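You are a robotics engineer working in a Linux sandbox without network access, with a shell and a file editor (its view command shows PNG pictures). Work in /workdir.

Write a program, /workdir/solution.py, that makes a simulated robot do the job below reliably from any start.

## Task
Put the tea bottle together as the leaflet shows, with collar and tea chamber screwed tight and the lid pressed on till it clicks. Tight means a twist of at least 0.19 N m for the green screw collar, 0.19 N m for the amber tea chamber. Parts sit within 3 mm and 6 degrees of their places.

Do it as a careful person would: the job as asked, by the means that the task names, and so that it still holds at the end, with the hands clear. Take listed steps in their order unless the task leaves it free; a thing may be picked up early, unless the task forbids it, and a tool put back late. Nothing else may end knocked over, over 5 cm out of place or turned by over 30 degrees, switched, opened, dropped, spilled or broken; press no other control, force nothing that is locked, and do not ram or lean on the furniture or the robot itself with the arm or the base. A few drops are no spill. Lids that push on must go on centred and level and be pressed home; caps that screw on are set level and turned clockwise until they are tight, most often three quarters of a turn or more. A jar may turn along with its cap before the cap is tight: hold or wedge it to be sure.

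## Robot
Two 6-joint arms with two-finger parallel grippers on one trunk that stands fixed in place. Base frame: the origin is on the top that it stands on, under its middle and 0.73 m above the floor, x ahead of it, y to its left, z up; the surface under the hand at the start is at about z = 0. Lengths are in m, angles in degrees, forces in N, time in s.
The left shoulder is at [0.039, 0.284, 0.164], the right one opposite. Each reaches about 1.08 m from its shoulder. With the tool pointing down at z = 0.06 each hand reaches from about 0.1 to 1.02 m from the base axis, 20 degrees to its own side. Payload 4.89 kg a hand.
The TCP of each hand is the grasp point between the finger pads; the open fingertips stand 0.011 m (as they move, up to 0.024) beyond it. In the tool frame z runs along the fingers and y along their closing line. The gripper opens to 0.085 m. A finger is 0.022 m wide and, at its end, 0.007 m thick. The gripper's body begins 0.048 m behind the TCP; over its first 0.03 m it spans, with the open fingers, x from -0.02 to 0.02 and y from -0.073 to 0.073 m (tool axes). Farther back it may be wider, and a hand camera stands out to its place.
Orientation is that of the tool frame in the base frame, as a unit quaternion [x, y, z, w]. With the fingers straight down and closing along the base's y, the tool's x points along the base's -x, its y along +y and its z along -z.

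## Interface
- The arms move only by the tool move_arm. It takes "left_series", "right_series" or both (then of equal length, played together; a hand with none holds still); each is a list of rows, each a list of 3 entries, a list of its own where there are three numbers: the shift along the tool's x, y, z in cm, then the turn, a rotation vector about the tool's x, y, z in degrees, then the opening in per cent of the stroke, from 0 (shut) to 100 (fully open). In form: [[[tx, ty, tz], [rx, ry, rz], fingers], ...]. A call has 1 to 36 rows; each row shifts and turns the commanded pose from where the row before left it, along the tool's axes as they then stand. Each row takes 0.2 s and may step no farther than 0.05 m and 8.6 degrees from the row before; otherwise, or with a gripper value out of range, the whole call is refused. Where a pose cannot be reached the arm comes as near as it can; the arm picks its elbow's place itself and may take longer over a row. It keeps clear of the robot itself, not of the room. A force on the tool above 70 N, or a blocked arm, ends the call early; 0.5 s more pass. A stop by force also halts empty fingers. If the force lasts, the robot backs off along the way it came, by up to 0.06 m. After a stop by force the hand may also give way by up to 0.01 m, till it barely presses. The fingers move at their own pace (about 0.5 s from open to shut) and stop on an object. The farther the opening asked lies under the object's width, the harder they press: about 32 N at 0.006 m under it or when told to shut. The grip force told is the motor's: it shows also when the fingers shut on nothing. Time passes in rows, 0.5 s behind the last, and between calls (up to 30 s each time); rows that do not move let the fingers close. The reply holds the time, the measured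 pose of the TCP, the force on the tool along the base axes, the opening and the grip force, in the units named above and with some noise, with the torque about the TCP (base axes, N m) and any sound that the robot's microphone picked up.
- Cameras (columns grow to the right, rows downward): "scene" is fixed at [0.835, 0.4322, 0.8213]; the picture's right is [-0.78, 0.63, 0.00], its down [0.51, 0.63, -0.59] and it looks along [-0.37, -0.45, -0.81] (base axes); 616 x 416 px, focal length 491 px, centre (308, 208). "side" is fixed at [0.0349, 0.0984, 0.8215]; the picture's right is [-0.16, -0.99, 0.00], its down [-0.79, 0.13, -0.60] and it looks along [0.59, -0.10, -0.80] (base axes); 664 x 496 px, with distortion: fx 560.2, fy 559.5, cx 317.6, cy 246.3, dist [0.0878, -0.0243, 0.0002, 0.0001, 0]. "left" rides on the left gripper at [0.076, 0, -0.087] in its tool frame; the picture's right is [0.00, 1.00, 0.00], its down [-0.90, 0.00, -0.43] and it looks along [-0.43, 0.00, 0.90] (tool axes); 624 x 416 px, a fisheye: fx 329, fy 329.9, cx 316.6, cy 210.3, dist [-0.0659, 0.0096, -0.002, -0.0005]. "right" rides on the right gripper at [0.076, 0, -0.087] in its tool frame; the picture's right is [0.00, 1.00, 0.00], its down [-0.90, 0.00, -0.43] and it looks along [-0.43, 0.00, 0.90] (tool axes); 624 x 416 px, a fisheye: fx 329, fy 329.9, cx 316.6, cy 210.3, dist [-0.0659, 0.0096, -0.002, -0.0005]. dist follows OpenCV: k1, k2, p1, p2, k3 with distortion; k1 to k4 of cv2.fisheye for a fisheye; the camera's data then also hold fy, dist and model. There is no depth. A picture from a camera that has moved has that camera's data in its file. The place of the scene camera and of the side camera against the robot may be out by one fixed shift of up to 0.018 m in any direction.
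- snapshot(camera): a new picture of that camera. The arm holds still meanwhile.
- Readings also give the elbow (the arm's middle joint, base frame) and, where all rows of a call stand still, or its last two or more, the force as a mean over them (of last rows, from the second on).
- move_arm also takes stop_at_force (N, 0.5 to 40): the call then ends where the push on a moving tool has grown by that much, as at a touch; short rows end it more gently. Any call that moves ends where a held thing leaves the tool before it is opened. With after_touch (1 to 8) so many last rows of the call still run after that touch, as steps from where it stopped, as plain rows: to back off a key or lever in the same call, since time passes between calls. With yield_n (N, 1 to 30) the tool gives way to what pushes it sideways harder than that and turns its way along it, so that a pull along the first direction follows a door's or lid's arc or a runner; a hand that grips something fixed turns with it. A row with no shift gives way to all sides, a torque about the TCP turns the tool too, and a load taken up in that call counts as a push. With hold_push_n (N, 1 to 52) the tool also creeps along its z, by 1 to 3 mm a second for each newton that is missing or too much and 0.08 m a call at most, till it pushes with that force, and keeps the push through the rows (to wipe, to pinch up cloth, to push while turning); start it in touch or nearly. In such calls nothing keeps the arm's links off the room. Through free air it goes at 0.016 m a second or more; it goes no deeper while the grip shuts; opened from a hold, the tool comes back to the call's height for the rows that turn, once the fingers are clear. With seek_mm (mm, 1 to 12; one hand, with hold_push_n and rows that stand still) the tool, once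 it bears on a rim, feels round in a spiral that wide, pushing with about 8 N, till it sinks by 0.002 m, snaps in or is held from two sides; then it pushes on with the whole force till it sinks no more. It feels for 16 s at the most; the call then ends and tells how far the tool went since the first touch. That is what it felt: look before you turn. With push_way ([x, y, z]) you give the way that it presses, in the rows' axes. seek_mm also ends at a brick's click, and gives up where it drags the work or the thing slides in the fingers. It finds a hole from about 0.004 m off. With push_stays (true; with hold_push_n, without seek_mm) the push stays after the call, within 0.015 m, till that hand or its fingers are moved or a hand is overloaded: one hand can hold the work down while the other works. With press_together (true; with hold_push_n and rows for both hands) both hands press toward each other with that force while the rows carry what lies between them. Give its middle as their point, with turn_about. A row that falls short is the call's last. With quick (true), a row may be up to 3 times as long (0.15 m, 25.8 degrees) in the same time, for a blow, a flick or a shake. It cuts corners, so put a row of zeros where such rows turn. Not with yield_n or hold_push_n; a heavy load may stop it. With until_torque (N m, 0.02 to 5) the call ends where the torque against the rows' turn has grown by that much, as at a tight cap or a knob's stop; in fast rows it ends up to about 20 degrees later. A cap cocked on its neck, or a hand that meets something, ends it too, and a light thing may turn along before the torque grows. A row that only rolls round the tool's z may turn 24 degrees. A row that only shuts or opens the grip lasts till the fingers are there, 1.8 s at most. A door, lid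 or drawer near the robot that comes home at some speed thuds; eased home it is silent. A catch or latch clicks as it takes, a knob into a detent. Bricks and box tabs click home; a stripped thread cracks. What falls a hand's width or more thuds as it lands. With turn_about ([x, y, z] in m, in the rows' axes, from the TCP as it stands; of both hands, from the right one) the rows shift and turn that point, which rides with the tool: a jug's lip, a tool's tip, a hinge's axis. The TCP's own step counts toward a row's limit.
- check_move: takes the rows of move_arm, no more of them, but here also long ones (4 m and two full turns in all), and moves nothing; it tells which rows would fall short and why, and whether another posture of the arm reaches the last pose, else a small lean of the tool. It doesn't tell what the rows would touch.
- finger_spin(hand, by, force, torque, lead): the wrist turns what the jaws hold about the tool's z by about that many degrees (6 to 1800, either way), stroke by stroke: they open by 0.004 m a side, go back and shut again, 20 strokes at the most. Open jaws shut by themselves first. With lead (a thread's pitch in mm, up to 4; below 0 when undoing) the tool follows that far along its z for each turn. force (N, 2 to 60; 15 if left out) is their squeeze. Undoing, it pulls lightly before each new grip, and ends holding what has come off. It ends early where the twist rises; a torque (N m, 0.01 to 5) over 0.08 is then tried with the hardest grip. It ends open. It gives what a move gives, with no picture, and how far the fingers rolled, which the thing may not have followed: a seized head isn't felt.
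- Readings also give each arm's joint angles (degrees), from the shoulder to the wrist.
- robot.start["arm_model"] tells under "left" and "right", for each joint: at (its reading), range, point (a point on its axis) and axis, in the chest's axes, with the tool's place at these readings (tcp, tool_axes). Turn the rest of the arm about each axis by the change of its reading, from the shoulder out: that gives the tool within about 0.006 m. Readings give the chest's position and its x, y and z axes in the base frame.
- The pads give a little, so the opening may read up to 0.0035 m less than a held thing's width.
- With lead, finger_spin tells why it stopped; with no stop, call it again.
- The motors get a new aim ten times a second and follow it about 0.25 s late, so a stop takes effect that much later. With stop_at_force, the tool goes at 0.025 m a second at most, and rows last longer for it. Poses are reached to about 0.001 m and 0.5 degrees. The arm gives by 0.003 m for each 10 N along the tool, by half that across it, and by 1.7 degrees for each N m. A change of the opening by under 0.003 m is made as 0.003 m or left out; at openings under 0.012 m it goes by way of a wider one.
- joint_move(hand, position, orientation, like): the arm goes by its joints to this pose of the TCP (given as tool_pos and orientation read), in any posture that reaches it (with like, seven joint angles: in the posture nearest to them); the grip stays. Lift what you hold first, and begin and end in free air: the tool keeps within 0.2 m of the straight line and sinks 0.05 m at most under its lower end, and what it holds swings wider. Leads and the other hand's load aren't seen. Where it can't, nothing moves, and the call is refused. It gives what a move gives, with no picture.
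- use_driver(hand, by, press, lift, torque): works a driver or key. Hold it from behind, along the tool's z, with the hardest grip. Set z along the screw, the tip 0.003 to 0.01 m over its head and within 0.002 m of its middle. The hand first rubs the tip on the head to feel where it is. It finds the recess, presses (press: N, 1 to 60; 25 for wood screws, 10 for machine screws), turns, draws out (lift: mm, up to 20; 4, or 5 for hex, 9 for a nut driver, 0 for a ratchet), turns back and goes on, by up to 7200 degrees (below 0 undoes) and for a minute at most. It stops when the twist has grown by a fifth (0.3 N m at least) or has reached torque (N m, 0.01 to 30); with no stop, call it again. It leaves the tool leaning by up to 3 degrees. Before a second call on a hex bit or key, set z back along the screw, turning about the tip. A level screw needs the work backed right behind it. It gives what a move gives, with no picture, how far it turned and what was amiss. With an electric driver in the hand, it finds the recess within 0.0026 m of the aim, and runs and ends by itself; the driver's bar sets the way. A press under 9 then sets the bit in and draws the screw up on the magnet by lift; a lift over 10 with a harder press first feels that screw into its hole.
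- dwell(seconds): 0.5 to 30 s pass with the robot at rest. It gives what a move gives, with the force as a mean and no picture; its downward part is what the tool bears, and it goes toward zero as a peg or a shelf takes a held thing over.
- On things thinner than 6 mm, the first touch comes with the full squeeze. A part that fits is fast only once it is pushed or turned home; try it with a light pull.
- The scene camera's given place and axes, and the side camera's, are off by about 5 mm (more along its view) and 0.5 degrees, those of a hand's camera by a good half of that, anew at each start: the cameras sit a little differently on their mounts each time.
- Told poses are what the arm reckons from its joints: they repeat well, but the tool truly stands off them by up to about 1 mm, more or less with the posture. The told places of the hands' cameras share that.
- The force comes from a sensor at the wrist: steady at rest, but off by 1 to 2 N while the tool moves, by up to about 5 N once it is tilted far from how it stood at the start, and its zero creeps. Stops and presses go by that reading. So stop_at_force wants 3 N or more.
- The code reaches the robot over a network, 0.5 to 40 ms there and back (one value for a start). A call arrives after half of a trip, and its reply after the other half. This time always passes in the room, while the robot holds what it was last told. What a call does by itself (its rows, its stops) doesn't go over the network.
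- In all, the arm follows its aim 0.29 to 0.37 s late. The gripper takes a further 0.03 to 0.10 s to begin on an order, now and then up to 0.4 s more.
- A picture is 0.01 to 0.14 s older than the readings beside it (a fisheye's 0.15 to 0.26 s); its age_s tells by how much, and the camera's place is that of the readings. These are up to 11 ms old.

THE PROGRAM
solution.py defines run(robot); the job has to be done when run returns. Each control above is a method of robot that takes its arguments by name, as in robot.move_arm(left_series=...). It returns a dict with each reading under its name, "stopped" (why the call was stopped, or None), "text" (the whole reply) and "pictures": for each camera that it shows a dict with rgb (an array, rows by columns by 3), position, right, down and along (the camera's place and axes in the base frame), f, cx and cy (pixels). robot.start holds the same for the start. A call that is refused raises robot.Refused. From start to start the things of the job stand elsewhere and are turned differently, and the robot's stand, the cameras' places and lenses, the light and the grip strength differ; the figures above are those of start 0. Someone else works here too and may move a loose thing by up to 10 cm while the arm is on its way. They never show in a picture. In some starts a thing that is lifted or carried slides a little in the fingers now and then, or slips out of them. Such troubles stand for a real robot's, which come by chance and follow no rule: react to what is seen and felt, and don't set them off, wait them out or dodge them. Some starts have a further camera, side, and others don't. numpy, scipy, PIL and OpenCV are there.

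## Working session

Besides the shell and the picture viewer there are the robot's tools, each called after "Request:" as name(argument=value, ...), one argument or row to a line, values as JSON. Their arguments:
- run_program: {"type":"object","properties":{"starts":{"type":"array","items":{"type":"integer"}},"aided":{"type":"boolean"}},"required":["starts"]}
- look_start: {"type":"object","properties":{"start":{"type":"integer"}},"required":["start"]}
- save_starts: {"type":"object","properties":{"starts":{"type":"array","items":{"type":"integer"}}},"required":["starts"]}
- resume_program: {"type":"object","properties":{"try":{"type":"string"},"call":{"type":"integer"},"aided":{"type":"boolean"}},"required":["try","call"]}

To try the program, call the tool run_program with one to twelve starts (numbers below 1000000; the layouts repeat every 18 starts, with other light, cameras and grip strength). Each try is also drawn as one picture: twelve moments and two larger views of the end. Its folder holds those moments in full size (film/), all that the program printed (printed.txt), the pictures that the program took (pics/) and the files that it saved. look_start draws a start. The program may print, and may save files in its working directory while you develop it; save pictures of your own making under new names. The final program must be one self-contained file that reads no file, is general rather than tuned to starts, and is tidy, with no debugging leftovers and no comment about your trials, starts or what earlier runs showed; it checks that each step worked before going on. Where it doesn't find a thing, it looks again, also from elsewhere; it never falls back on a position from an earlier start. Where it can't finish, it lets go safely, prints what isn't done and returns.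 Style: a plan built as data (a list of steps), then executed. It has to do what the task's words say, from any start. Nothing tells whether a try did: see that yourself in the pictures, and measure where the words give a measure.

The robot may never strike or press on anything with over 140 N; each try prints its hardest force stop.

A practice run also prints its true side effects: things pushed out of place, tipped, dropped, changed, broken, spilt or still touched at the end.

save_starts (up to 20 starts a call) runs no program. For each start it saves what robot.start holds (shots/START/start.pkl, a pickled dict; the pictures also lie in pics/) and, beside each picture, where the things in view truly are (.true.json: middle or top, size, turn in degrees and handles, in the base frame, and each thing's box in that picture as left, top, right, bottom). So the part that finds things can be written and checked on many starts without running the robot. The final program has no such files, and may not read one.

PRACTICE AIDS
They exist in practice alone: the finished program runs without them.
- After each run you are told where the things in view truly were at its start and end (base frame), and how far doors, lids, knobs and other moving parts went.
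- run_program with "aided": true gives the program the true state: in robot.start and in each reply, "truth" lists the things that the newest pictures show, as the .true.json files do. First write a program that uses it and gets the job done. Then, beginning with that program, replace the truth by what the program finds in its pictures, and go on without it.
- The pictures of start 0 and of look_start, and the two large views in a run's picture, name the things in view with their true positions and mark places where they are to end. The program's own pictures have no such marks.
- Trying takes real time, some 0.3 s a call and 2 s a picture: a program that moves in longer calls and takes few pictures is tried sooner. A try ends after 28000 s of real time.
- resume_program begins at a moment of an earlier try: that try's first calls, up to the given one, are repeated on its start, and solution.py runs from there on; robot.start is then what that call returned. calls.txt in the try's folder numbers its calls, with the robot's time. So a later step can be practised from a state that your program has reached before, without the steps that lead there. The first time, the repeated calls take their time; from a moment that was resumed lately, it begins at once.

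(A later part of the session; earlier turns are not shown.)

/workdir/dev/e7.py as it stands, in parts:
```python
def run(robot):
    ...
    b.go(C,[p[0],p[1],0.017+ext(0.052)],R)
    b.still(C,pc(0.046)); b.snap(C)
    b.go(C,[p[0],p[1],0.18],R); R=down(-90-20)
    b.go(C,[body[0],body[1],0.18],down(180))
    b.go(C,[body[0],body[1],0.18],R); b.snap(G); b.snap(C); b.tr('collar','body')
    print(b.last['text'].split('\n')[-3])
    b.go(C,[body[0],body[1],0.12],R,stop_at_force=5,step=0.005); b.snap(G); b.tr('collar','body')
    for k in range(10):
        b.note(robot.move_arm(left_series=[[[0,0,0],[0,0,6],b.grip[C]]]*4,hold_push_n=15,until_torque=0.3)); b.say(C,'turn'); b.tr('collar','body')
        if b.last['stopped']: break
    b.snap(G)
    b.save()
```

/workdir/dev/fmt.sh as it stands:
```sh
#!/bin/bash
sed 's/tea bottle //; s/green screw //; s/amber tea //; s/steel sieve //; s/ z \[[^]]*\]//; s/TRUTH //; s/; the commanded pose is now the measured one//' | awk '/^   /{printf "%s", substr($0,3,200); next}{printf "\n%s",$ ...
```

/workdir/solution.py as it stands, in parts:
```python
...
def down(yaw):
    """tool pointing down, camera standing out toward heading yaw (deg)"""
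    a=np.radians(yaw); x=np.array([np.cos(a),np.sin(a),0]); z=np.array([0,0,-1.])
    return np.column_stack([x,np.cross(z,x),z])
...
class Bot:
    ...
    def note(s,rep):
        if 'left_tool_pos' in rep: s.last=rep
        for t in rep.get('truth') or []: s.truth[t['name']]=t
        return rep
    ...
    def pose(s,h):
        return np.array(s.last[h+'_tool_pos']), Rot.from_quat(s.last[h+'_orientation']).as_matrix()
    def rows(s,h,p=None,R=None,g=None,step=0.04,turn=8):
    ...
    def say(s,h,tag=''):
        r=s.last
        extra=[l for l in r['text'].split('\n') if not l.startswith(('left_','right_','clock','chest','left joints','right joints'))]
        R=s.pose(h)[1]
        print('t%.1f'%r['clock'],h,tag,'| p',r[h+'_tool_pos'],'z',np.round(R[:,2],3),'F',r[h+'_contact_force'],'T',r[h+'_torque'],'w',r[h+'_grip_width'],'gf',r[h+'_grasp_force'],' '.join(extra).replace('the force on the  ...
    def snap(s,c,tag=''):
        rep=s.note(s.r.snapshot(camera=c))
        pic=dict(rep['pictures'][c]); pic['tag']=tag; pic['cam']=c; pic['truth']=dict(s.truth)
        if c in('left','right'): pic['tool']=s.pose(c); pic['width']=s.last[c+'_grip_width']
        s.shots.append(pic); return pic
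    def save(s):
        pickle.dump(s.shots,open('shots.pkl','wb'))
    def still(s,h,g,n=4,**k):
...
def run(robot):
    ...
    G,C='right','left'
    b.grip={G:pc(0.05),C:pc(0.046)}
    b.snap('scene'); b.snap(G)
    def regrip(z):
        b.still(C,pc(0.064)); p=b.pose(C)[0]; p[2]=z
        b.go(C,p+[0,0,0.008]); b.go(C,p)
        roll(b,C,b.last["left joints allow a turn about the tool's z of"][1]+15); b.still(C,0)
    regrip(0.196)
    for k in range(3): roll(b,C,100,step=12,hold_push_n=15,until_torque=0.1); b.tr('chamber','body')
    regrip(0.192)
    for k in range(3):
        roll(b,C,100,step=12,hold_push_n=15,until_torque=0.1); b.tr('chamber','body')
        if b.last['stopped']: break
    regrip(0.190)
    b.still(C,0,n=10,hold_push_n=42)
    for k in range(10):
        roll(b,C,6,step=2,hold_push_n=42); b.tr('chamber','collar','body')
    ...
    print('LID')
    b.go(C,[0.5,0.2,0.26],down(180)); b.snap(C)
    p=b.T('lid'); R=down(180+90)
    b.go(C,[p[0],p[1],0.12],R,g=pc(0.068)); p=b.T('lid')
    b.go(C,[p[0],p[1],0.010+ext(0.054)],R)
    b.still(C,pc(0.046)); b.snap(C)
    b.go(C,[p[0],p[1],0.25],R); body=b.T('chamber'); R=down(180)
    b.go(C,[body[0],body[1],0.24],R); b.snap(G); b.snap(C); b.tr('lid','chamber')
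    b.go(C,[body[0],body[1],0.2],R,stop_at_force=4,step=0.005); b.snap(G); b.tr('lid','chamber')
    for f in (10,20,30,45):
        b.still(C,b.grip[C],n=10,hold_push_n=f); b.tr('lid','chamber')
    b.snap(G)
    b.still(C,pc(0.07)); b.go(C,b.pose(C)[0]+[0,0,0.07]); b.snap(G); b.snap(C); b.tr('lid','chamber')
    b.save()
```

```bash
mkdir -p /workdir/src && cd /workdir/src && cat > a_head.py <<'E'
from dataclasses import dataclass, field

import cv2
import numpy as np
from scipy.optimize import least_squares
from scipy.spatial.transform import Rotation

STROKE = 0.085
UP = np.array([0.0, 0.0, 1.0])


class Trouble(Exception):
    """A step went wrong in a way that another attempt may put right."""


def wrap(degrees):
    return (degrees + 180.0) % 360.0 - 180.0


def unit(degrees):
    return np.array([np.cos(np.radians(degrees)), np.sin(np.radians(degrees))])


def pointing_down(heading):
    """Tool axes with the fingers straight down and the camera standing out toward a heading."""
    x = np.append(unit(heading), 0.0)
    return np.column_stack([x, np.cross(-UP, x), -UP])


def tip_length(opening):
    """How far the fingertips stand beyond the TCP at an opening."""
    return np.sqrt(0.0571 ** 2 - (opening / 2 - 0.005) ** 2) - 0.0321
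E
cat > c_hand.py <<'E'


# ---------------------------------------------------------------- moving

class Hand:
    """One arm with its gripper; it always works with the fingers pointing about straight down."""

    def __init__(self, robot, side):
        self.robot, self.side = robot, side
        self.sign = 1 if side == "left" else -1
        model = robot.start["arm_model"][side]
        self.base = np.array(model["point"][0][:2]) + robot.start["chest position"][:2]
        self.wrist_offset = abs(np.subtract(model["tcp"], model["point"][0]) @ model["axis"][1])
        self.roll_sign = np.sign(model["axis"][-1][2])
        self.opening = STROKE
        self.read(robot.start)

    def read(self, reply):
        def get(name):
            return reply[f"{self.side}_{name}"]

        self.pos = np.array(get("tool_pos"))
        self.rot = Rotation.from_quat(get("orientation")).as_matrix()
        self.force, self.twist = np.array(get("contact_force")), get("torque")[2]
        self.width, self.squeeze = get("grip_width"), get("grasp_force")
        self.stopped, self.text = reply["stopped"], reply["text"]
        rough = self.neutral(self.pos) + self.roll_sign * get("joint angles")[-1]
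        self.heading = rough + wrap(np.degrees(np.arctan2(self.rot[1, 0], self.rot[0, 0])) - rough)

    def neutral(self, place):
        """The heading that has the wrist's roll in the middle of its range at a place."""
        dx, dy = place[:2] - self.base
        aside = np.arcsin(min(1.0, self.wrist_offset / np.hypot(dx, dy)))
        return 180.0 + np.degrees(np.arctan2(dy, dx) + self.sign * aside)

    def row(self, shift=(0, 0, 0), turn=(0, 0, 0)):
        return [[100.0 * v for v in shift], [float(v) for v in turn], float(100.0 * self.opening / STROKE)]

    def play(self, rows, **options):
        for first in range(0, len(rows), 36):
            self.read(self.robot.move_arm(**{f"{self.side}_series": rows[first:first + 36]}, **options))
            if self.stopped:
                break

    def rows_to(self, place, heading, lean=None, pace=0.04):
        """Rows for a straight, eased move; lean is a turn of the tool out of the vertical (base axes)."""
        lean_now = Rotation.from_matrix(self.rot @ pointing_down(self.heading).T).as_rotvec()
        lean_end = np.zeros(3) if lean is None else lean
        shift, turn = place - self.pos, heading - self.heading
        rows_needed = max(np.linalg.norm(shift) / pace,
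                          (abs(turn) + np.degrees(np.linalg.norm(lean_end - lean_now))) / 8.0)
        weights = np.ones(max(1, int(np.ceil(rows_needed))))
        if len(weights) > 1:
            weights = np.concatenate([[0.4], weights, [0.4]])
        rows, rot, done = [], self.rot, 0.0
        for weight in weights / weights.sum():
            done += weight
            leaning = Rotation.from_rotvec(lean_now + done * (lean_end - lean_now)).as_matrix()
            following = leaning @ pointing_down(self.heading + done * turn)
            rows.append(self.row(rot.T @ shift * weight,
                                 Rotation.from_matrix(rot.T @ following).as_rotvec(degrees=True)))
            rot = following
        return rows

    def move(self, place, heading=None, lean=None, pace=0.04, **options):
        heading = self.heading if heading is None else heading
        self.play(self.rows_to(np.asarray(place, float), heading, lean, pace), **options)

    def rise(self, height, pace=0.04):
        self.move([*self.pos[:2], height], pace=pace)

    def grip(self, opening):
        self.opening = float(np.clip(opening, 0.0, STROKE))
        self.play([self.row()] * 3)

    def roll(self, degrees, step=20.0, **options):
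        """Turn about the tool's z; more than zero is clockwise from above."""
        count = int(np.ceil(abs(degrees) / step))
        self.play([self.row(turn=(0, 0, degrees / count))] * count, **options)

    def push(self, newtons, rows=8, **options):
        self.play([self.row()] * rows, hold_push_n=newtons, **options)
E
cat > z_hook.py <<'E'


# ======== development harness ========
import pickle as _pk, builtins as _b, traceback as _tb, time as _time
np.set_printoptions(precision=4, suppress=True, linewidth=200)
_log = open('log.txt', 'w')
def log(*a):
    _log.write(' '.join(str(x) for x in a).replace(', ', ',') + '\n'); _log.flush()
def print(*a):
    log('PRINT', *a); _b.print(*a)
class Spy:
    def __init__(s, robot):
        s.r = robot; s.start = robot.start; s.Refused = robot.Refused; s.truth = {}; s.shots = []; s.last = robot.start; s.n = 0; s.tag = ''
        s.note(robot.start)
    def note(s, rep):
        if 'left_tool_pos' in rep: s.last = rep
        for t in rep.get('truth') or []:
            n = t['name'].split()[-1] if 'tray' not in t['name'] else t['name'].split()[0]
            o = s.truth.get(n)
            if n != 'leaflet' and o and (np.abs(np.subtract(o['centre'], t['centre'])).max() > 0.0015 or abs(o['tilt'] - t['tilt']) > 1):
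                log('     ~', n, t['centre'], 'tilt', t['tilt'], 'yaw', t['yaw']); s.shown = True
                s.truth[n] = t
            elif o: o['now'] = t
            else: s.truth[n] = t
            s.truth[n]['now'] = {k: v for k, v in t.items() if k != 'now'}
        return rep
    def T(s, n): return s.truth[n]['now']
    def move_arm(s, **k):
        rep = s.r.move_arm(**k); s.n += 1
        h = 'left' if 'left_series' in k else 'right'; rows = k[h + '_series']
        R = Rotation.from_quat(rep[h + '_orientation']).as_matrix()
        extra = ' '.join(l for l in rep['text'].split('\n') if not l.startswith(('left_', 'right_', 'clock', 'chest', 'left joints', 'right joints')))
        extra = extra.replace("the force on the tool changed by as much as was asked; the commanded pose now lies on the row's line, as far along as the tool got", 'TOUCH').replace('; the commanded pose is now the measured one', '').replace('stopped in row ', 'r').replace(' (left hand)', '').replace(' (right hand)', '')
        opts = ' '.join('%s=%s' % (a.replace('stop_at_force', 'saf').replace('hold_push_n', 'push').replace('until_torque', 'ut'), v) for a, v in k.items() if 'series' not in a)
        log('#%d t%.0f %s n%d %s| %.1f %.1f %.1f h%.0f l%.1f F%s T%.2f c%.1f w%.1f g%.1f %s' % (s.n, rep['clock'], h[0].upper(), len(rows), opts, *(1000 * np.array(rep[h + '_tool_pos'])),
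            np.degrees(np.arctan2(R[1, 0], R[0, 0])) % 360, np.degrees(np.arccos(min(1, -R[2, 2]))), rep[h + '_contact_force'], rep[h + '_torque'][2], rows[-1][2] * .85, 1000 * rep[h + '_grip_width'], rep[h + '_grasp_force'], extra[:300]))
        return s.note(rep)
    def check_move(s, **k):
        s.n += 1; return s.r.check_move(**k)
    def dwell(s, **k):
        s.n += 1; return s.note(s.r.dwell(**k))
    def snapshot(s, camera):
        rep = s.note(s.r.snapshot(camera=camera)); s.n += 1
        pic = dict(rep['pictures'][camera]); pic['cam'] = camera; pic['tag'] = s.tag; pic['n'] = s.n
        pic['truth'] = {n: t['now'] for n, t in s.truth.items()}
        pic['seen'] = [t['name'].split()[-1] for t in rep.get('truth') or []]
        if camera in ('left', 'right'):
            pic['tool'] = (np.array(s.last[camera + '_tool_pos']), Rotation.from_quat(s.last[camera + '_orientation']).as_matrix()); pic['width'] = s.last[camera + '_grip_width']
        pic['png'] = cv2.imencode('.png', pic.pop('rgb'))[1]
        s.shots.append(pic); log('#%d snap %s [%d] %s' % (s.n, camera, len(s.shots) - 1, s.tag))
        return rep
_run = run
def run(robot):
    spy = Spy(robot); t0 = _time.process_time()
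    try: _run(spy)
    except Exception:
        log(_tb.format_exc()); _b.print('EXC', _tb.format_exc()[-300:])
    finally:
        log('cpu %.0f' % (_time.process_time() - t0))
        _pk.dump(spy.shots, open('shots.pkl', 'wb'))
E
cat > x1.py <<'E'


HEIGHT = dict(body=.125, sleeve=.055, basket=.063, ring=.0035, collar=.042, disc=.031, chamber=.060, lid=.016)
RADIUS = dict(body=.028, sleeve=.028, basket=.0205, ring=.021, collar=.026, disc=.0185, chamber=.026, lid=.027)
def clearance(xy, z, heading, w, obstacles):
    e = tip_length(w); R = pointing_down(heading)[:2, :2]; worst = 0.02
    for x0, x1, y, low in ((-.011, .011, w / 2 + .008, e), (-.014, .014, w / 2 + .022, e - .03), (-.02, .02, .073, -.02), (-.062, .1, .045, -.05)):
        for p, r, top in obstacles:
            if z - low < top + 0.005:
                u, v = R.T @ (p - xy)
                worst = min(worst, np.hypot(max(x0 - u, u - x1, 0), max(abs(v) - y, 0)) - r)
    return worst
def run(robot):
    H = {s: Hand(robot, s) for s in ('left', 'right')}
    def snap(h, tag): robot.tag = tag; robot.snapshot(camera=h.side)
    def T(n): return np.array(robot.T(n)['centre'])
    def tr(*ns):
        for n in ns: t = robot.T(n); log('     =', n, t['centre'], 'tilt', t['tilt'], 'yaw', t['yaw'])
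    for h in H.values():
        snap(h, 'start')
        h.rise(0.36)
        p = np.array([0.35, 0.25 * h.sign, 0.36]); h.move(p, 180 - 90 * h.sign); snap(h, 'over')
    def creep(h, xy, zs, pace=0.04, **k):
        for z in zs:
            h.move([*xy, z], pace=pace, **k)
            log('     err', np.round((h.pos[:2] - xy) * 1000, 1))
            if h.stopped: return
    top = 0.125; done = ['body']
    for name, tipz, w0, w1, wd, touch, seat in (('sleeve', .041, .020, 0, .0047, None, .010), ('basket', .054, .050, .028, .034, .075, .075), ('ring', -.004, .052, .040, .041, .1265, .1265),
                              ('collar', .010, .064, .040, .052, .121, .113), ('disc', .017, .030, 0, .012, .141, .141), ('chamber', .031, .064, .040, .052, .149, .141), ('lid', .005, .064, .044, .054, .195, .193)):
        log('=====', name)
        h = H['left' if T(name)[1] > T('body')[1] else 'right']; o = H['right' if h.side == 'left' else 'left']
        if abs(o.pos[1]) < 0.3:
            o.rise(max(o.pos[2], 0.3)); p = np.array([0.3, 0.36 * o.sign, 0.33]); o.move(p, o.neutral(p))
        if name in ('sleeve', 'collar'):
            c = T(name)[:2] + [0.0, 0]
            b = T('body')[:2]
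            h.move([*(b * .4 + c * .6), h.pos[2]], h.neutral(b))
            for d, z in ((0, .30), (-100, .22), (100, .22), (0, .22)):
                h.move([*(b * .4 + c * .6), z], h.neutral(b) + d); snap(h, 'calib')
        for attempt in range(3):
            c = T(name); bottom = 0.019 if name == 'ring' else 0.007; z = bottom + tipz + tip_length(wd)
            obstacles = [(T(n)[:2], RADIUS[n], T(n)[2] + HEIGHT[n] / 2) for n in HEIGHT if n != name]
            def spot(hd, c): return c[:2] + (pointing_down(hd)[:2, 1] * 0.0265 if name == 'sleeve' else 0)
            n0 = h.neutral(c)
            hd = max(n0 + np.arange(-105, 106, 15), key=lambda a: clearance(spot(a, c), z, a, w0, obstacles) - 2e-5 * abs(a - n0))
            log('heading', round(hd), 'neutral', round(n0), 'clear', clearance(spot(hd, c), z, hd, w0, obstacles))
            h.opening = w0
            h.move([*spot(hd, c), max(top + 0.06, min(h.pos[2], .25))], hd)
            h.move([*spot(hd, c), bottom + HEIGHT[name] + 0.05], hd); snap(h, 'pick ' + name)
            if np.linalg.norm(T(name) - c) > 0.004:
                h.rise(top + 0.06); continue
            c = T(name); xy = spot(hd, c)
            creep(h, xy, [z + 0.02, z + 0.006, z], stop_at_force=5); snap(h, 'down ' + name)
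            if h.stopped or np.linalg.norm(T(name) - c) > 0.003:
                h.rise(top + 0.06); continue
            break
        if name == 'ring':
            for w in np.arange(.0415, .038, -.0004):
                h.grip(w)
                if h.squeeze > 0.45: break
                h.grip(w + 0.004)
        else: h.grip(w1)
        pace = 0.02 if name == 'ring' else 0.04
        hang = h.pos[2] - bottom
        h.rise(h.pos[2] + 0.03); snap(h, 'lifted ' + name); tr(name)
        if T(name)[2] < bottom + HEIGHT[name] / 2 + 0.015:
            log('NOT LIFTED'); h.grip(w0); h.rise(top + 0.06); continue
        zt = top + max(hang, 0.024) + 0.025
        h.rise(zt, pace)
        b = T('body')[:2]; hd = h.neutral(b)
        def over(b): return b + (pointing_down(hd)[:2, 1] * 0.0255 if name == 'sleeve' else 0)
        h.move([*(over(b) - 0.045 * unit(hd)), zt], hd, pace=pace); snap(h, 'place ' + name); tr(name, 'body')
        b = T('body')[:2]; xy = over(b); hang = h.pos[2] - (T(name)[2] - HEIGHT[name] / 2)
        h.move([*xy, zt], hd, pace=pace)
        creep(h, xy, [top + hang + 0.012, top + hang + 0.004]); snap(h, 'above ' + name); tr(name, 'body')
        if name == 'sleeve':
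            creep(h, xy, [0.153], stop_at_force=5); h.grip(0.016)
        elif name == 'ring':
            creep(h, xy, [0.127 + tip_length(.041)], stop_at_force=3); snap(h, 'set ring'); tr('ring'); h.grip(0.05)
        elif name in ('basket', 'disc'):
            creep(h, xy, [touch + hang - 0.004], stop_at_force=4); log('bottom', h.pos[2] - hang); h.grip(w0)
        elif name == 'lid':
            creep(h, xy, [touch + hang - 0.004], stop_at_force=4); log('bottom', h.pos[2] - hang); h.push(12); tr('lid'); h.grip(w0)
            h.rise(0.255); h.grip(0); snap(h, 'set lid'); b = T('lid')[:2]
            creep(h, b, [0.243, 0.228], stop_at_force=4)
            for f in (20, 30, 40, 50):
                h.push(f); tr('lid')
                if 'heard' in h.text: break
        else:
            creep(h, xy, [touch + hang - 0.004], stop_at_force=4); log('bottom', h.pos[2] - hang)
            total = 0; n0 = h.neutral(b); zs = h.pos[2]
            for stroke in range(5):
                h0 = h.heading
                h.roll(h.heading - (n0 - 155), step=12, hold_push_n=14, until_torque=0.1); total += h0 - h.heading; tr(name, 'body'); log('total', total)
                hit = h.stopped; p = h.pos.copy(); h.grip(0.062); h.move(p + [0, 0, 0.012])
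                if hit: break
                h.roll(h.heading - (n0 + 155)); h.move([*T(name)[:2], zs - total / 360 * .004]); h.grip(0.04)
            # tighten from the neck
            t = T(name)[2] + HEIGHT[name] / 2; neck, ledge = (0.046, 0.014) if name == 'collar' else (0.048, 0.008)
            h.roll(h.heading - (n0 + 60))
            h.move([*T(name)[:2], t - ledge + 0.002 + tip_length(neck)]); h.move([*T(name)[:2], t - ledge + 0.002 + tip_length(neck)]); h.grip(0.03); snap(h, 'neck ' + name)
            h.push(40, rows=12)
            for k in range(8):
                h.roll(6, step=2, hold_push_n=40); tr(name, 'collar', 'body')
                if h.twist > 0.42: break
            h.roll(-4, step=2, hold_push_n=5)
            h.grip(0.062)
        top = max(top, seat + HEIGHT[name])
        h.rise(h.pos[2] + 0.03); h.opening = 0.06; h.rise(top + 0.06); snap(h, 'done ' + name); tr(name, 'body')
E
cat > ../b.sh <<'E'
#!/bin/bash
cd /workdir/src; cat "$@" z_hook.py > ../solution.py; python3 -m py_compile ../solution.py
E
chmod +x ../b.sh; ../b.sh a_head.py c_hand.py x1.py
```

```text
(no output)
```

Request:
run_program(
  starts=[3],
  aided=true,
)

```text
start 3: the program ran to its end; ended at 35 s after 21 calls; force stops 0; side effects: none; picture: runs/015_start3/film.png
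truly, at the start (base frame, m): tea bottle body middle [0.186, 0.005, 0.063], turned -65.0 degrees; teal grip sleeve middle [0.264, 0.227, 0.034], turned -100.0 degrees; steel strainer basket middle [0.251, 0.152, 0.038], turned -100.0 degrees; orange seal ring middle [0.153, 0.169, 0.021], turned -100.0 degrees; steel sieve disc middle [0.124, -0.231, 0.022], turned -89.0 degrees; green screw collar middle [0.122, -0.155, 0.028], turned -89.0 degrees; amber tea chamber middle [0.222, -0.153, 0.037], turned -89.0 degrees; tea bottle lid middle [0.224, -0.229, 0.015], turned -89.0 degrees; tea bottle leaflet middle [0.526, 0.037, 0.133], turned -101.0 degrees
truly, at the end (base frame, m): tea bottle body middle [0.186, 0.005, 0.063], turned -65.0 degrees; teal grip sleeve middle [0.264, 0.227, 0.034], turned -100.0 degrees; steel strainer basket middle [0.251, 0.152, 0.038], turned -100.0 degrees; orange seal ring middle [0.153, 0.169, 0.021], turned -100.0 degrees; steel sieve disc middle [0.124, -0.231, 0.022], turned -89.0 degrees; green screw collar middle [0.122, -0.155, 0.028], turned -89.0 degrees; amber tea chamber middle [0.222, -0.153, 0.037], turned -89.0 degrees; tea bottle lid middle [0.224, -0.229, 0.015], turned -89.0 degrees; grey tea bottle tray middle [0.208, 0.198, 0.012], turned -100.0 degrees; yellow t-shirt middle [0.383, 0.535, 0.011], its own corners (two of the hem, then the upper outer ends) [[0.493, 0.563, 0.013], [0.492, 0.487, 0.008], [0.413, 0.469, 0.009], [0.413, 0.598, 0.011]], the middle of its top edge [0.495, 0.54, 0.009], 28% lying open; tea bottle leaflet middle [0.526, 0.037, 0.133], turned -101.0 degrees; cream tea bottle tray middle [0.173, -0.192, 0.007], turned -89.0 degrees
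EXC ^
  File "solution.py", line 244, in note
    if n != 'leaflet' and o and (np.abs(np.subtract(o['centre'], t['centre'])).max() > 0.0015 or abs(o['tilt'] - t['tilt']) > 1):
                                                                                                     ~^^^^^^^^
KeyError: 'tilt'
```

```bash
cd /workdir/src && sed -i "s/            o = s.truth.get(n)/            if 'tilt' not in t: continue\n            o = s.truth.get(n)/" z_hook.py && ../b.sh a_head.py c_hand.py x1.py; cat ../runs/015_start3/log.txt | head -30 | cut -c1-200
```

```text
#1 snap left [0] start
#2 t1 L n1 | 558.4 55.2 360.2 h180 l0.1 F[0.3,-0.8,-0.5] T-0.01 c85.0 w85.1 g0.0 
#3 t4 L n14 | 350.0 250.0 359.8 h90 l0.2 F[0.2,-0.2,-0.2] T0.00 c85.0 w85.1 g0.0 
#4 snap left [1] over
#5 snap right [2] start
#6 t5 R n1 | 519.3 -381.0 360.0 h180 l0.3 F[0.2,0.4,-0.2] T0.00 c85.0 w85.1 g0.1 
#7 t9 R n14 | 350.0 -250.2 360.6 h270 l0.2 F[0.8,-0.1,-0.5] T0.00 c85.0 w85.1 g0.1 
#8 snap right [3] over
===== sleeve
#9 t10 R n1 | 350.1 -250.3 360.7 h270 l0.3 F[1.0,0.0,-0.4] T-0.01 c85.0 w85.1 g0.2 
#10 t14 R n16 | 300.4 -360.2 330.2 h162 l0.2 F[-0.2,-0.3,0.0] T0.01 c85.0 w85.1 g0.1 
#11 t16 L n7 | 232.3 137.9 360.5 h125 l0.3 F[0.4,-0.1,-0.3] T0.01 c85.0 w85.1 g0.1 
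#12 t17 L n4 | 233.0 137.7 300.1 h125 l0.3 F[0.1,-0.3,-0.3] T0.01 c85.0 w85.1 g0.1 
#13 snap left [4] calib
#14 t21 L n15 | 233.5 137.9 220.0 h25 l0.2 F[0.0,-0.3,0.0] T0.00 c85.0 w85.1 g0.0 
#15 snap left [5] calib
#16 t27 L n28 | 233.4 137.9 220.1 h225 l0.4 F[-0.2,-0.5,0.0] T0.00 c85.0 w85.1 g0.1 
#17 snap left [6] calib
#18 t31 L n15 | 233.2 137.8 219.8 h125 l0.1 F[-0.1,-0.4,-0.5] T0.00 c85.0 w85.1 g0.0 
#19 snap left [7] calib
heading 165 neutral 165 clear 0.02
#20 t33 L n8 | 270.2 252.9 219.9 h165 l0.2 F[0.0,-0.7,-0.5] T-0.01 c20.0 w19.5 g0.1 
#21 t35 L n5 | 271.1 252.5 112.3 h165 l0.4 F[0.1,-0.2,-0.1] T0.01 c20.0 w19.5 g0.1 
Traceback (most recent call last):
  File "solution.py",line 279,in run
    try: _run(spy)
         ~~~~^^^^^
  File "solution.py",line 164,in run
    h.move([*spot(hd,c),bottom + HEIGHT[name] + 0.05],hd); snap(h,'pick ' + name)
    ~~~~~~^^^^^^^^^^^^^^^^^^^^^^^^^^^^^^^^^^^^^^^^^^^^^^^^^^
```

Request:
run_program(
  starts=[3],
  aided=true,
)

```text
start 3: the program ran to its end; ended at 343 s after 238 calls; force stops 0; side effects: none; picture: runs/016_start3/film.png
truly, at the start (base frame, m): tea bottle body middle [0.186, 0.005, 0.063], turned -65.0 degrees; teal grip sleeve middle [0.264, 0.227, 0.034], turned -100.0 degrees; steel strainer basket middle [0.251, 0.152, 0.038], turned -100.0 degrees; orange seal ring middle [0.153, 0.169, 0.021], turned -100.0 degrees; steel sieve disc middle [0.124, -0.231, 0.022], turned -89.0 degrees; green screw collar middle [0.122, -0.155, 0.028], turned -89.0 degrees; amber tea chamber middle [0.222, -0.153, 0.037], turned -89.0 degrees; tea bottle lid middle [0.224, -0.229, 0.015], turned -89.0 degrees; tea bottle leaflet middle [0.526, 0.037, 0.133], turned -101.0 degrees
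truly, at the end (base frame, m): tea bottle body middle [0.186, 0.014, 0.063], turned -91.0 degrees; teal grip sleeve middle [0.186, 0.013, 0.038], turned -167.0 degrees; steel strainer basket middle [0.186, 0.014, 0.107], turned -152.0 degrees; orange seal ring middle [0.153, 0.169, 0.021], turned -99.0 degrees; steel sieve disc middle [0.124, -0.231, 0.022], turned -89.0 degrees; green screw collar middle [0.186, 0.014, 0.134], turned -107.0 degrees; amber tea chamber middle [0.186, 0.014, 0.171], turned -77.0 degrees; tea bottle lid middle [0.186, 0.014, 0.201], turned -49.0 degrees; grey tea bottle tray middle [0.208, 0.198, 0.012], turned -100.0 degrees; cream tea bottle tray middle [0.173, -0.192, 0.007], turned -89.0 degrees; yellow t-shirt middle [0.383, 0.535, 0.011], its own corners (two of the hem, then the upper outer ends) [[0.493, 0.563, 0.013], [0.492, 0.487, 0.008], [0.413, 0.469, 0.009], [0.413, 0.598, 0.011]], the middle of its top edge [0.495, 0.54, 0.009], 28% lying open; tea bottle leaflet middle [0.526, 0.037, 0.133], turned -101.0 degrees
```

```bash
cd /workdir; sed -n '/===== sleeve/,$p' runs/016_start3/log.txt | grep -v 'snap\|     ~' | sed 's/ F\[/ [/' | awk '/^     /{printf " %s", substr($0,6,200); next}{printf "\n%s",$0}' | sed -n '8,140p' | cut -c1-230
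```

```text
#16 t27 L n28 | 232.4 137.8 220.1 h225 l0.2 [-0.2,-0.7,-0.2] T0.01 c85.0 w85.1 g0.1 
#18 t31 L n15 | 232.3 137.8 220.2 h125 l0.3 [0.0,-0.5,-0.5] T0.01 c85.0 w85.1 g0.0 
heading 165 neutral 165 clear 0.02
#20 t33 L n8 | 270.8 253.1 220.3 h165 l0.1 [0.0,-0.5,-0.5] T0.01 c20.0 w20.1 g0.1 
#21 t35 L n5 | 271.0 252.8 112.4 h165 l0.1 [0.1,-0.4,-0.3] T0.01 c20.0 w20.1 g0.1 
#23 t36 L n1 saf=5| 271.5 253.0 92.8 h165 l0.3 [0.1,-0.5,0.0] T0.01 c20.0 w20.1 g0.2  err [0.7 0.4]
#24 t38 L n1 saf=5| 270.0 252.1 78.5 h165 l0.3 [0.0,-0.2,-0.3] T0.01 c20.0 w20.1 g0.1  err [-0.8 -0.5]
#25 t39 L n1 saf=5| 271.3 252.9 73.4 h165 l0.1 [-0.2,-0.3,-0.2] T0.02 c20.0 w20.1 g0.0  err [0.5 0.3]
#27 t40 L n3 | 271.3 252.8 73.5 h165 l0.2 [0.1,-0.4,-0.4] T0.01 c0.0 w5.3 g30.2 
#28 t41 L n1 | 271.1 253.0 103.1 h165 l0.2 [-0.2,0.1,-1.2] T0.00 c0.0 w5.3 g30.5  = sleeve [0.265,0.228,0.064] tilt 1 yaw -98.0
#30 t43 L n5 | 271.3 252.8 216.6 h165 l0.3 [0.1,0.1,-1.5] T-0.01 c0.0 w5.3 g30.5 
#31 t45 L n9 | 231.7 -17.3 216.2 h124 l0.1 [0.2,0.4,-0.9] T0.01 c0.0 w5.3 g30.5  = sleeve [0.211,-0.032,0.177] tilt 1 yaw -139.0 = body [0.186,0.005,0.063] tilt 0 yaw -65.0
#33 t47 L n4 | 207.4 19.7 216.6 h125 l0.1 [0.4,-0.5,-0.8] T0.01 c0.0 w5.3 g30.5 
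#34 t48 L n1 | 206.5 19.2 204.6 h125 l0.1 [-0.1,-0.1,-0.4] T0.02 c0.0 w5.3 g30.7  err [-0.4 -0.4]
#35 t48 L n1 | 206.8 20.5 195.4 h125 l0.1 [-0.2,-0.5,0.0] T0.01 c0.0 w5.3 g30.7  err [-0.1  0.9] = sleeve [0.186,0.006,0.156] tilt 1 yaw -138.0 = body [0.186,0.005,0.063] tilt 0 yaw -65.0
#37 t51 L n4 saf=5| 207.0 18.8 153.1 h125 l0.5 [-0.1,0.8,0.2] T0.00 c0.0 w5.3 g30.5  err [ 0.1 -0.8]
#38 t52 L n3 | 207.0 18.8 153.0 h125 l0.5 [-0.2,0.0,0.2] T0.01 c16.0 w15.8 g0.2 
#39 t53 L n1 | 206.9 19.0 182.8 h125 l0.1 [0.2,-0.2,-1.3] T-0.02 c16.0 w15.8 g0.0 
#40 t54 L n1 | 206.8 18.8 185.0 h125 l0.1 [0.0,-0.3,-1.3] T-0.01 c60.0 w60.1 g0.0  = sleeve [0.185,0.005,0.038] tilt 0 yaw -139.0 = body [0.185,0.005,0.063] tilt 0 yaw -65.0
===== basket
heading 150 neutral 150 clear 0.02
#42 t56 L n6 | 250.6 152.0 184.2 h150 l0.3 [-0.4,-0.4,-0.3] T0.01 c50.0 w50.2 g0.0 
#43 t58 L n4 | 251.1 152.5 120.7 h150 l0.2 [0.0,-0.1,0.0] T0.02 c50.0 w50.2 g0.0 
#45 t59 L n1 saf=5| 251.3 152.3 104.4 h150 l0.4 [0.1,-0.1,0.3] T0.01 c50.0 w50.2 g0.0  err [0.3 0.3]
#46 t60 L n1 saf=5| 250.3 151.6 90.6 h150 l0.1 [0.1,0.1,-0.2] T0.00 c50.0 w50.2 g0.0  err [-0.7 -0.4]
#47 t61 L n1 saf=5| 251.1 152.5 84.7 h150 l0.1 [-0.3,0.1,0.0] T0.01 c50.0 w50.2 g0.0  err [0.1 0.5]
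#49 t63 L n3 | 251.1 152.6 84.8 h150 l0.1 [-0.1,0.0,0.1] T0.02 c28.0 w33.7 g18.9 
#50 t63 L n1 | 250.7 151.6 114.7 h150 l0.1 [0.1,-0.4,-1.1] T-0.01 c28.0 w33.7 g19.1  = basket [0.251,0.151,0.068] tilt 0 yaw -100.0
#52 t65 L n5 | 250.3 151.6 228.1 h150 l0.3 [-0.2,-0.3,-1.1] T-0.01 c28.0 w33.7 g19.0 
#53 t67 L n7 | 211.4 -32.0 228.2 h125 l0.2 [-0.2,0.4,-0.5] T0.01 c28.0 w33.7 g18.5  = basket [0.212,-0.032,0.181] tilt 0 yaw -125.0 = body [0.185,0.005,0.063] tilt 0 yaw -65.0
#55 t69 L n4 | 184.7 4.7 227.5 h125 l0.3 [-0.1,-0.3,-0.7] T0.01 c28.0 w33.7 g18.4 
#56 t70 L n1 | 184.7 5.4 215.9 h125 l0.3 [0.0,0.0,-0.4] T0.02 c28.0 w33.7 g19.2  err [-0.3  0.4]
#57 t70 L n1 | 184.7 5.4 207.8 h125 l0.5 [-0.1,-0.2,-0.5] T0.03 c28.0 w33.7 g19.2  err [-0.3  0.4] = basket [0.185,0.005,0.161] tilt 0 yaw -125.0 = body [0.185,0.005,0.063] tilt 0 yaw -65.0
#59 t74 L n4 saf=4| 185.4 4.9 153.1 h125 l0.1 [0.0,-0.2,0.4] T0.01 c28.0 w33.3 g19.8 r4: TOUCH err [ 0.4 -0.1]
bottom 0.07440000000000002
#60 t75 L n3 | 185.3 4.9 153.1 h125 l0.1 [-0.3,-0.4,-0.3] T0.02 c50.0 w49.5 g0.0 
#61 t76 L n1 | 185.2 5.2 183.3 h125 l0.0 [-0.4,-0.3,-0.8] T0.00 c50.0 w49.5 g0.1 
#62 t78 L n1 | 185.4 5.4 197.9 h125 l0.0 [-0.2,-0.2,-0.4] T-0.01 c60.0 w60.7 g0.1  = basket [0.186,0.005,0.107] tilt 0 yaw -126.0 = body [0.185,0.005,0.063] tilt 0 yaw -65.0
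===== ring
heading 140 neutral 140 clear 0.02
#64 t80 L n7 | 153.0 168.1 197.8 h140 l0.3 [-0.3,-0.2,-0.2] T0.00 c52.0 w52.8 g0.0 
#65 t82 L n6 | 153.0 169.5 72.7 h140 l0.3 [-0.4,-0.3,0.2] T0.01 c52.0 w52.8 g0.0 
#67 t83 L n1 saf=5| 153.0 169.1 58.5 h140 l0.2 [-0.3,-0.2,0.3] T0.01 c52.0 w52.8 g0.0  err [0.  0.1]
#68 t84 L n1 saf=5| 152.8 169.3 43.9 h140 l0.3 [-0.7,0.1,0.1] T0.01 c52.0 w52.8 g0.1  err [-0.2  0.3]
#69 t85 L n1 saf=5| 152.9 168.9 37.9 h140 l0.2 [-0.4,-0.4,-0.2] T0.01 c52.0 w52.8 g0.0  err [-0.1 -0.1]
#71 t86 L n3 | 152.9 168.9 37.8 h140 l0.2 [-0.4,-0.6,-0.2] T0.01 c41.5 w41.6 g0.0 
#72 t88 L n3 | 152.9 168.9 37.8 h140 l0.2 [-0.4,-0.4,-0.4] T0.01 c45.5 w45.5 g0.1 
#73 t89 L n3 | 152.9 168.9 37.7 h140 l0.2 [-0.3,-0.3,-0.2] T0.00 c41.1 w41.6 g0.1 
#74 t91 L n3 | 152.9 168.9 37.7 h140 l0.2 [-0.5,-0.4,-0.1] T0.02 c45.1 w45.5 g0.1 
#75 t92 L n3 | 152.9 168.9 37.7 h140 l0.2 [-0.4,-0.4,-0.2] T0.01 c40.7 w41.6 g2.7 
#76 t93 L n1 | 152.8 168.8 68.2 h140 l0.1 [-0.5,0.2,-0.6] T-0.02 c40.7 w41.3 g0.7  = ring [0.153,0.169,0.047] tilt 1 yaw -99.0
#78 t95 L n8 | 152.5 168.7 186.5 h140 l0.2 [0.0,-0.6,-0.8] T-0.01 c40.7 w40.9 g0.1 
#79 t98 L n13 | 211.5 -32.6 188.5 h125 l0.1 [-0.2,0.5,-0.2] T0.01 c40.7 w40.9 g0.1  = ring [0.153,0.169,0.021] tilt 0 yaw -99.0 = body [0.185,0.005,0.063] tilt 0 yaw -65.0
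#81 t100 L n5 | 185.2 5.7 186.5 h125 l0.2 [-0.2,-0.1,-0.4] T0.00 c40.7 w40.9 g0.1 
#82 t102 L n6 | 184.9 4.9 319.4 h125 l0.2 [-0.1,-0.2,-0.3] T-0.01 c40.7 w40.9 g0.1  err [-0.1 -0.1]
#83 t103 L n1 | 185.0 4.8 311.6 h125 l0.4 [0.0,-0.3,0.1] T0.02 c40.7 w40.9 g0.1  err [ 0.  -0.2] = ring [0.153,0.169,0.021] tilt 0 yaw -99.0 = body [0.185,0.005,0.063] tilt 0 yaw -65.0
#85 t110 L n7 saf=3| 185.3 4.4 149.7 h125 l0.2 [-0.6,0.0,0.4] T0.02 c40.7 w40.9 g0.0  err [ 0.3 -0.6] = ring [0.153,0.169,0.021] tilt 0 yaw -99.0
#87 t112 L n3 | 185.3 4.4 149.6 h125 l0.2 [-0.6,-0.1,0.0] T0.02 c50.0 w49.5 g0.1 
#88 t112 L n1 | 185.5 4.5 179.7 h125 l0.3 [-0.2,0.0,-0.2] T0.00 c50.0 w49.5 g0.1 
#89 t114 L n1 | 185.4 4.5 197.6 h125 l0.3 [-0.2,0.2,-0.8] T-0.01 c60.0 w60.7 g0.0  = ring [0.153,0.169,0.021] tilt 0 yaw -99.0 = body [0.185,0.005,0.063] tilt 0 yaw -65.0
===== collar
#91 t116 L n5 | 185.3 5.1 300.1 h125 l0.3 [-0.1,-0.4,-0.3] T-0.01 c60.0 w60.7 g0.1 
#92 t119 L n12 | 300.3 359.6 330.3 h199 l0.2 [-0.2,-0.4,-0.3] T0.00 c60.0 w60.7 g0.1 
#93 t122 R n12 | 145.8 -91.1 329.9 h236 l0.3 [0.1,-0.7,-0.1] T-0.01 c85.0 w85.1 g0.1 
#94 t123 R n1 | 148.3 -91.1 299.6 h236 l0.3 [0.3,-0.2,0.3] T0.00 c85.0 w85.1 g0.1 
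#96 t126 R n15 | 147.3 -90.9 219.8 h136 l0.2 [-0.3,-0.7,0.2] T0.00 c85.0 w85.1 g0.1 
#98 t132 R n27 | 147.2 -90.5 220.2 h336 l0.1 [-0.2,0.3,-0.1] T-0.01 c85.0 w85.1 g0.1 
#100 t136 R n15 | 147.2 -90.6 219.9 h236 l0.3 [0.0,-0.6,0.0] T0.00 c85.0 w85.1 g0.1 
heading 227 neutral 227 clear 0.02
#102 t138 R n4 | 122.3 -155.5 219.6 h228 l0.1 [0.5,0.1,0.2] T-0.01 c64.0 w64.0 g0.1 
#103 t140 R n6 | 120.9 -155.4 99.5 h228 l0.1 [-0.4,0.1,-0.2] T0.00 c64.0 w64.0 g0.0 
#105 t142 R n4 saf=5| 123.0 -154.6 57.8 h228 l0.1 [-0.3,-0.1,0.7] T-0.01 c64.0 w64.0 g0.1  err [1.  0.4]
#106 t143 R n1 saf=5| 121.8 -155.3 44.0 h228 l0.5 [0.8,-0.1,0.2] T0.00 c64.0 w64.0 g0.0  err [-0.2 -0.3]
#107 t144 R n1 saf=5| 121.8 -154.9 38.4 h228 l0.1 [-0.1,-0.3,0.0] T0.01 c64.0 w64.0 g0.1  err [-0.2  0.1]
#109 t146 R n3 | 121.7 -154.9 38.4 h228 l0.1 [-0.1,-0.6,0.1] T0.01 c40.0 w50.5 g31.1 
#110 t146 R n1 | 121.8 -155.0 68.2 h228 l0.2 [-0.1,0.1,-1.5] T-0.04 c40.0 w50.5 g31.4  = collar [0.122,-0.155,0.057] tilt 0 yaw -88.0
#112 t148 R n6 | 121.7 -155.1 194.3 h228 l0.2 [-0.1,-0.4,-0.9] T-0.03 c40.0 w50.5 g31.2 
#113 t151 R n8 | 210.6 42.5 195.6 h236 l0.4 [-0.4,-0.6,-1.0] T-0.02 c40.0 w50.5 g31.0  = collar [0.21,0.042,0.185] tilt 0 yaw -80.0 = body [0.185,0.005,0.063] tilt 0 yaw -65.0
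#115 t152 R n4 | 185.3 4.8 193.8 h236 l0.3 [-0.1,0.1,-0.6] T-0.01 c40.0 w50.5 g31.0 
#116 t153 R n1 | 184.4 5.0 182.6 h236 l0.2 [-0.4,0.0,-0.1] T0.01 c40.0 w50.5 g31.5  err [-0.6  0. ]
#117 t154 R n1 | 185.4 5.0 173.3 h236 l0.2 [-0.3,-0.5,0.2] T0.01 c40.0 w50.5 g30.8  err [0.4 0. ] = collar [0.185,0.005,0.162] tilt 0 yaw -80.0 = body [0.185,0.005,0.063] tilt 0 yaw -65.0
#119 t156 R n1 saf=4| 184.4 5.2 152.9 h236 l0.3 [-1.2,-0.7,0.3] T-0.01 c40.0 w50.5 g31.2 r1: TOUCH err [-0.6  0.2]
bottom 0.12130000000000002
#120 t160 R n13 push=14 ut=0.1| 184.7 6.1 151.2 h81 l0.3 [-2.0,-0.3,15.4] T0.04 c40.0 w50.5 g30.9  = collar [0.185,0.007,0.14] tilt 0 yaw 125.0 = body [0.185,0.007,0.063] tilt 0 yaw -71.0
total 154.70993833517656
#121 t162 R n3 | 184.6 6.1 151.3 h81 l0.2 [0.6,-0.8,0.7] T0.00 c62.0 w62.7 g0.0 
#122 t163 R n1 | 185.3 5.1 157.2 h81 l0.2 [0.1,0.0,-1.0] T-0.03 c62.0 w62.7 g0.0 
#123 t167 R n16 | 185.1 5.1 157.4 h31 l0.1 [0.2,-0.2,-0.6] T-0.02 c62.0 w62.7 g0.0 
#124 t168 R n1 | 185.3 7.2 151.4 h31 l0.1 [-0.2,0.3,0.1] T0.00 c62.0 w62.7 g0.0 
#125 t170 R n3 | 185.3 7.1 151.7 h31 l0.1 [-0.6,0.1,1.4] T0.00 c40.0 w51.5 g32.3 
#126 t179 R n26 push=14 ut=0.1| 185.3 8.5 148.0 h81 l0.4 [-0.6,3.3,11.6] T0.04 c40.0 w51.5 g32.7  = collar [0.185,0.008,0.137] tilt 0 yaw 176.0 = body [0.185,0.008,0.063] tilt 0 yaw -77.0
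total 464.32185092238467
#127 t180 R n3 | 185.3 8.5 148.0 h81 l0.3 [-0.1,0.1,0.0] T0.00 c62.0 w62.0 g0.0 
#128 t181 R n1 | 184.9 6.9 154.7 h81 l0.1 [-0.1,-0.6,-0.7] T-0.04 c62.0 w62.0 g0.1 
#129 t185 R n16 | 184.8 6.7 154.9 h31 l0.5 [0.2,0.0,-0.3] T-0.02 c62.0 w62.0 g0.1 
#130 t186 R n1 | 185.0 8.9 147.5 h31 l0.3 [0.2,-0.1,0.2] T0.00 c62.0 w62.0 g0.0 
#131 t188 R n3 | 185.0 8.8 147.6 h31 l0.3 [0.2,-0.6,1.2] T-0.01 c40.0 w51.5 g32.8 
#132 t194 R n26 push=14 ut=0.1| 185.9 9.5 144.9 h133 l0.1 [-1.2,-0.5,0.5] T-0.04 c40.0 w51.5 g32.9 r24: the torque grew by the amount asked = collar [0.186,0.009,0.134] tilt 0 yaw -82.0 = body [0.186,0.009,0.063] tilt 0 yaw -79.0
total 722.3537054736616
#133 t196 R n3 | 185.9 9.4 144.9 h133 l0.1 [0.2,0.0,-0.5] T-0.02 c62.0 w62.0 g0.1 
#134 t197 R n1 | 185.7 9.3 157.4 h133 l0.1 [0.5,-0.7,-0.2] T-0.04 c62.0 w62.0 g0.1 
#135 t199 R n9 | 185.6 9.3 157.3 h296 l0.2 [-0.4,0.1,-0.2] T-0.03 c62.0 w62.0 g0.1 
#136 t200 R n1 | 186.7 9.2 164.5 h296 l0.5 [0.1,0.0,-0.5] T-0.04 c62.0 w62.0 g0.1 
#137 t201 R n1 | 185.6 9.4 165.1 h296 l0.2 [-0.3,-0.5,-0.6] T-0.03 c62.0 w62.0 g0.1 
#138 t203 R n3 | 185.7 9.3 165.4 h296 l0.2 [0.1,-0.2,0.3] T-0.03 c30.0 w43.6 g33.2 
#140 t206 R n12 push=40| 186.1 10.4 163.0 h296 l0.2 [-5.1,-6.9,42.7] T-0.03 c30.0 w43.6 g32.9 
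#141 t207 R n3 push=40| 186.1 10.7 163.0 h291 l0.3 [-4.8,-5.3,40.2] T0.26 c30.0 w43.6 g32.9  = collar [0.186,0.01,0.134] tilt 0 yaw -87.0 = collar [0.186,0.01,0.134] tilt 0 yaw -87.0 = body [0.186,0.01,0.063] tilt 0 yaw -80.0
#142 t208 R n3 push=40| 186.2 11.0 162.8 h285 l0.2 [-4.7,-5.2,40.1] T0.26 c30.0 w43.6 g32.5  = collar [0.186,0.011,0.134] tilt 0 yaw -93.0 = collar [0.186,0.011,0.134] tilt 0 yaw -93.0 = body [0.186,0.01,0.062] tilt 0 yaw -81.0
#143 t210 R n3 push=40| 186.3 11.2 162.8 h279 l0.5 [-3.6,-1.6,39.2] T0.58 c30.0 w43.6 g32.5  = collar [0.186,0.011,0.134] tilt 0 yaw -99.0 = collar [0.186,0.011,0.134] tilt 0 yaw -99.0 = body [0.186,0.011,0.062] tilt 0 yaw -83.0
#144 t211 R n2 push=5| 186.1 10.2 163.0 h282 l0.4 [-0.7,0.9,7.0] T-0.15 c30.0 w43.6 g33.0 
#145 t213 R n3 | 186.0 10.2 163.0 h282 l0.3 [-0.2,0.2,0.3] T-0.01 c62.0 w62.4 g0.1 
#146 t213 R n1 | 185.9 8.8 189.8 h282 l0.3 [-0.3,0.0,0.3] T-0.03 c62.0 w62.4 g0.0 
#147 t214 R n1 | 185.7 8.8 214.6 h282 l0.5 [-0.4,-0.1,-0.1] T-0.03 c60.0 w59.7 g0.0  = collar [0.186,0.01,0.134] tilt 0 yaw -96.0 = body [0.186,0.01,0.063] tilt 0 yaw -81.0
===== disc
heading 209 neutral 209 clear 0.02
#149 t217 R n12 | 124.2 -230.5 213.7 h209 l0.5 [0.1,0.7,-0.1] T-0.01 c30.0 w30.4 g0.0 
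#150 t219 R n6 | 124.8 -231.4 140.4 h209 l0.1 [-0.3,0.3,-0.3] T-0.02 c30.0 w30.4 g0.0 right hand out of reach,approached as far as the arm can: row 4 (row 4: the arm would meet the robot's body; short by 0.015 m and 0.0 degrees)
#152 t220 R n4 saf=5| 124.8 -231.4 140.5 h209 l0.2 [-0.2,0.4,-0.3] T-0.02 c30.0 w30.4 g0.1 right hand out of reach,approached as far as the arm can: row 1 (row 1: the arm would meet the robot's body; short by 0.01 m and 0.0 degree
#153 t221 R n5 saf=5| 124.8 -231.4 140.5 h209 l0.2 [-0.3,0.4,-0.3] T-0.02 c30.0 w30.4 g0.1 right hand out of reach,approached as far as the arm can: row 1 (row 1: the arm would meet the robot's body; short by 0.009 m and 0.0 degre
#154 t222 R n5 saf=5| 124.8 -231.4 140.5 h209 l0.2 [0.0,0.3,-0.4] T-0.02 c30.0 w30.4 g0.1 right hand out of reach,approached as far as the arm can: row 1 (row 1: the arm would meet the robot's body; short by 0.01 m and 0.0 degrees
#156 t223 R n3 | 124.8 -231.4 140.5 h209 l0.2 [-0.1,0.2,-0.4] T-0.02 c0.0 w0.0 g27.1 
#157 t224 R n1 | 124.6 -231.1 170.4 h209 l0.2 [-0.1,0.0,-0.5] T-0.04 c0.0 w0.0 g27.0  = disc [0.124,-0.231,0.022] tilt 0 yaw -89.0
NOT LIFTED
#159 t225 R n3 | 124.6 -231.1 170.4 h209 l0.2 [0.1,-0.2,-0.5] T-0.04 c30.0 w30.0 g0.0 
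#160 t227 R n4 | 124.5 -231.4 215.0 h209 l0.3 [-0.6,0.0,-0.9] T-0.03 c30.0 w30.0 g0.0 
===== chamber
heading 213 neutral 213 clear 0.02
#161 t229 R n6 | 222.4 -152.7 214.5 h213 l0.5 [-1.1,-0.5,-0.3] T-0.03 c64.0 w64.0 g0.0 
#162 t230 R n5 | 222.6 -153.6 117.3 h214 l0.3 [-0.4,0.1,-0.2] T-0.01 c64.0 w64.0 g0.0 
#164 t233 R n1 saf=5| 221.6 -152.7 79.0 h214 l0.2 [0.1,-0.2,0.1] T-0.01 c64.0 w64.0 g0.1  err [-0.4  0.3]
#165 t234 R n1 saf=5| 221.4 -152.6 64.8 h214 l0.2 [-0.6,0.2,0.0] T0.00 c64.0 w64.0 g0.0  err [-0.6  0.4]
#166 t235 R n1 saf=5| 222.4 -153.7 59.4 h214 l0.5 [-0.2,0.4,-0.3] T0.00 c64.0 w64.0 g0.1  err [ 0.4 -0.7]
#168 t236 R n3 | 222.4 -153.7 59.5 h214 l0.5 [-0.6,0.4,-0.1] T0.00 c40.0 w52.1 g32.5 
```

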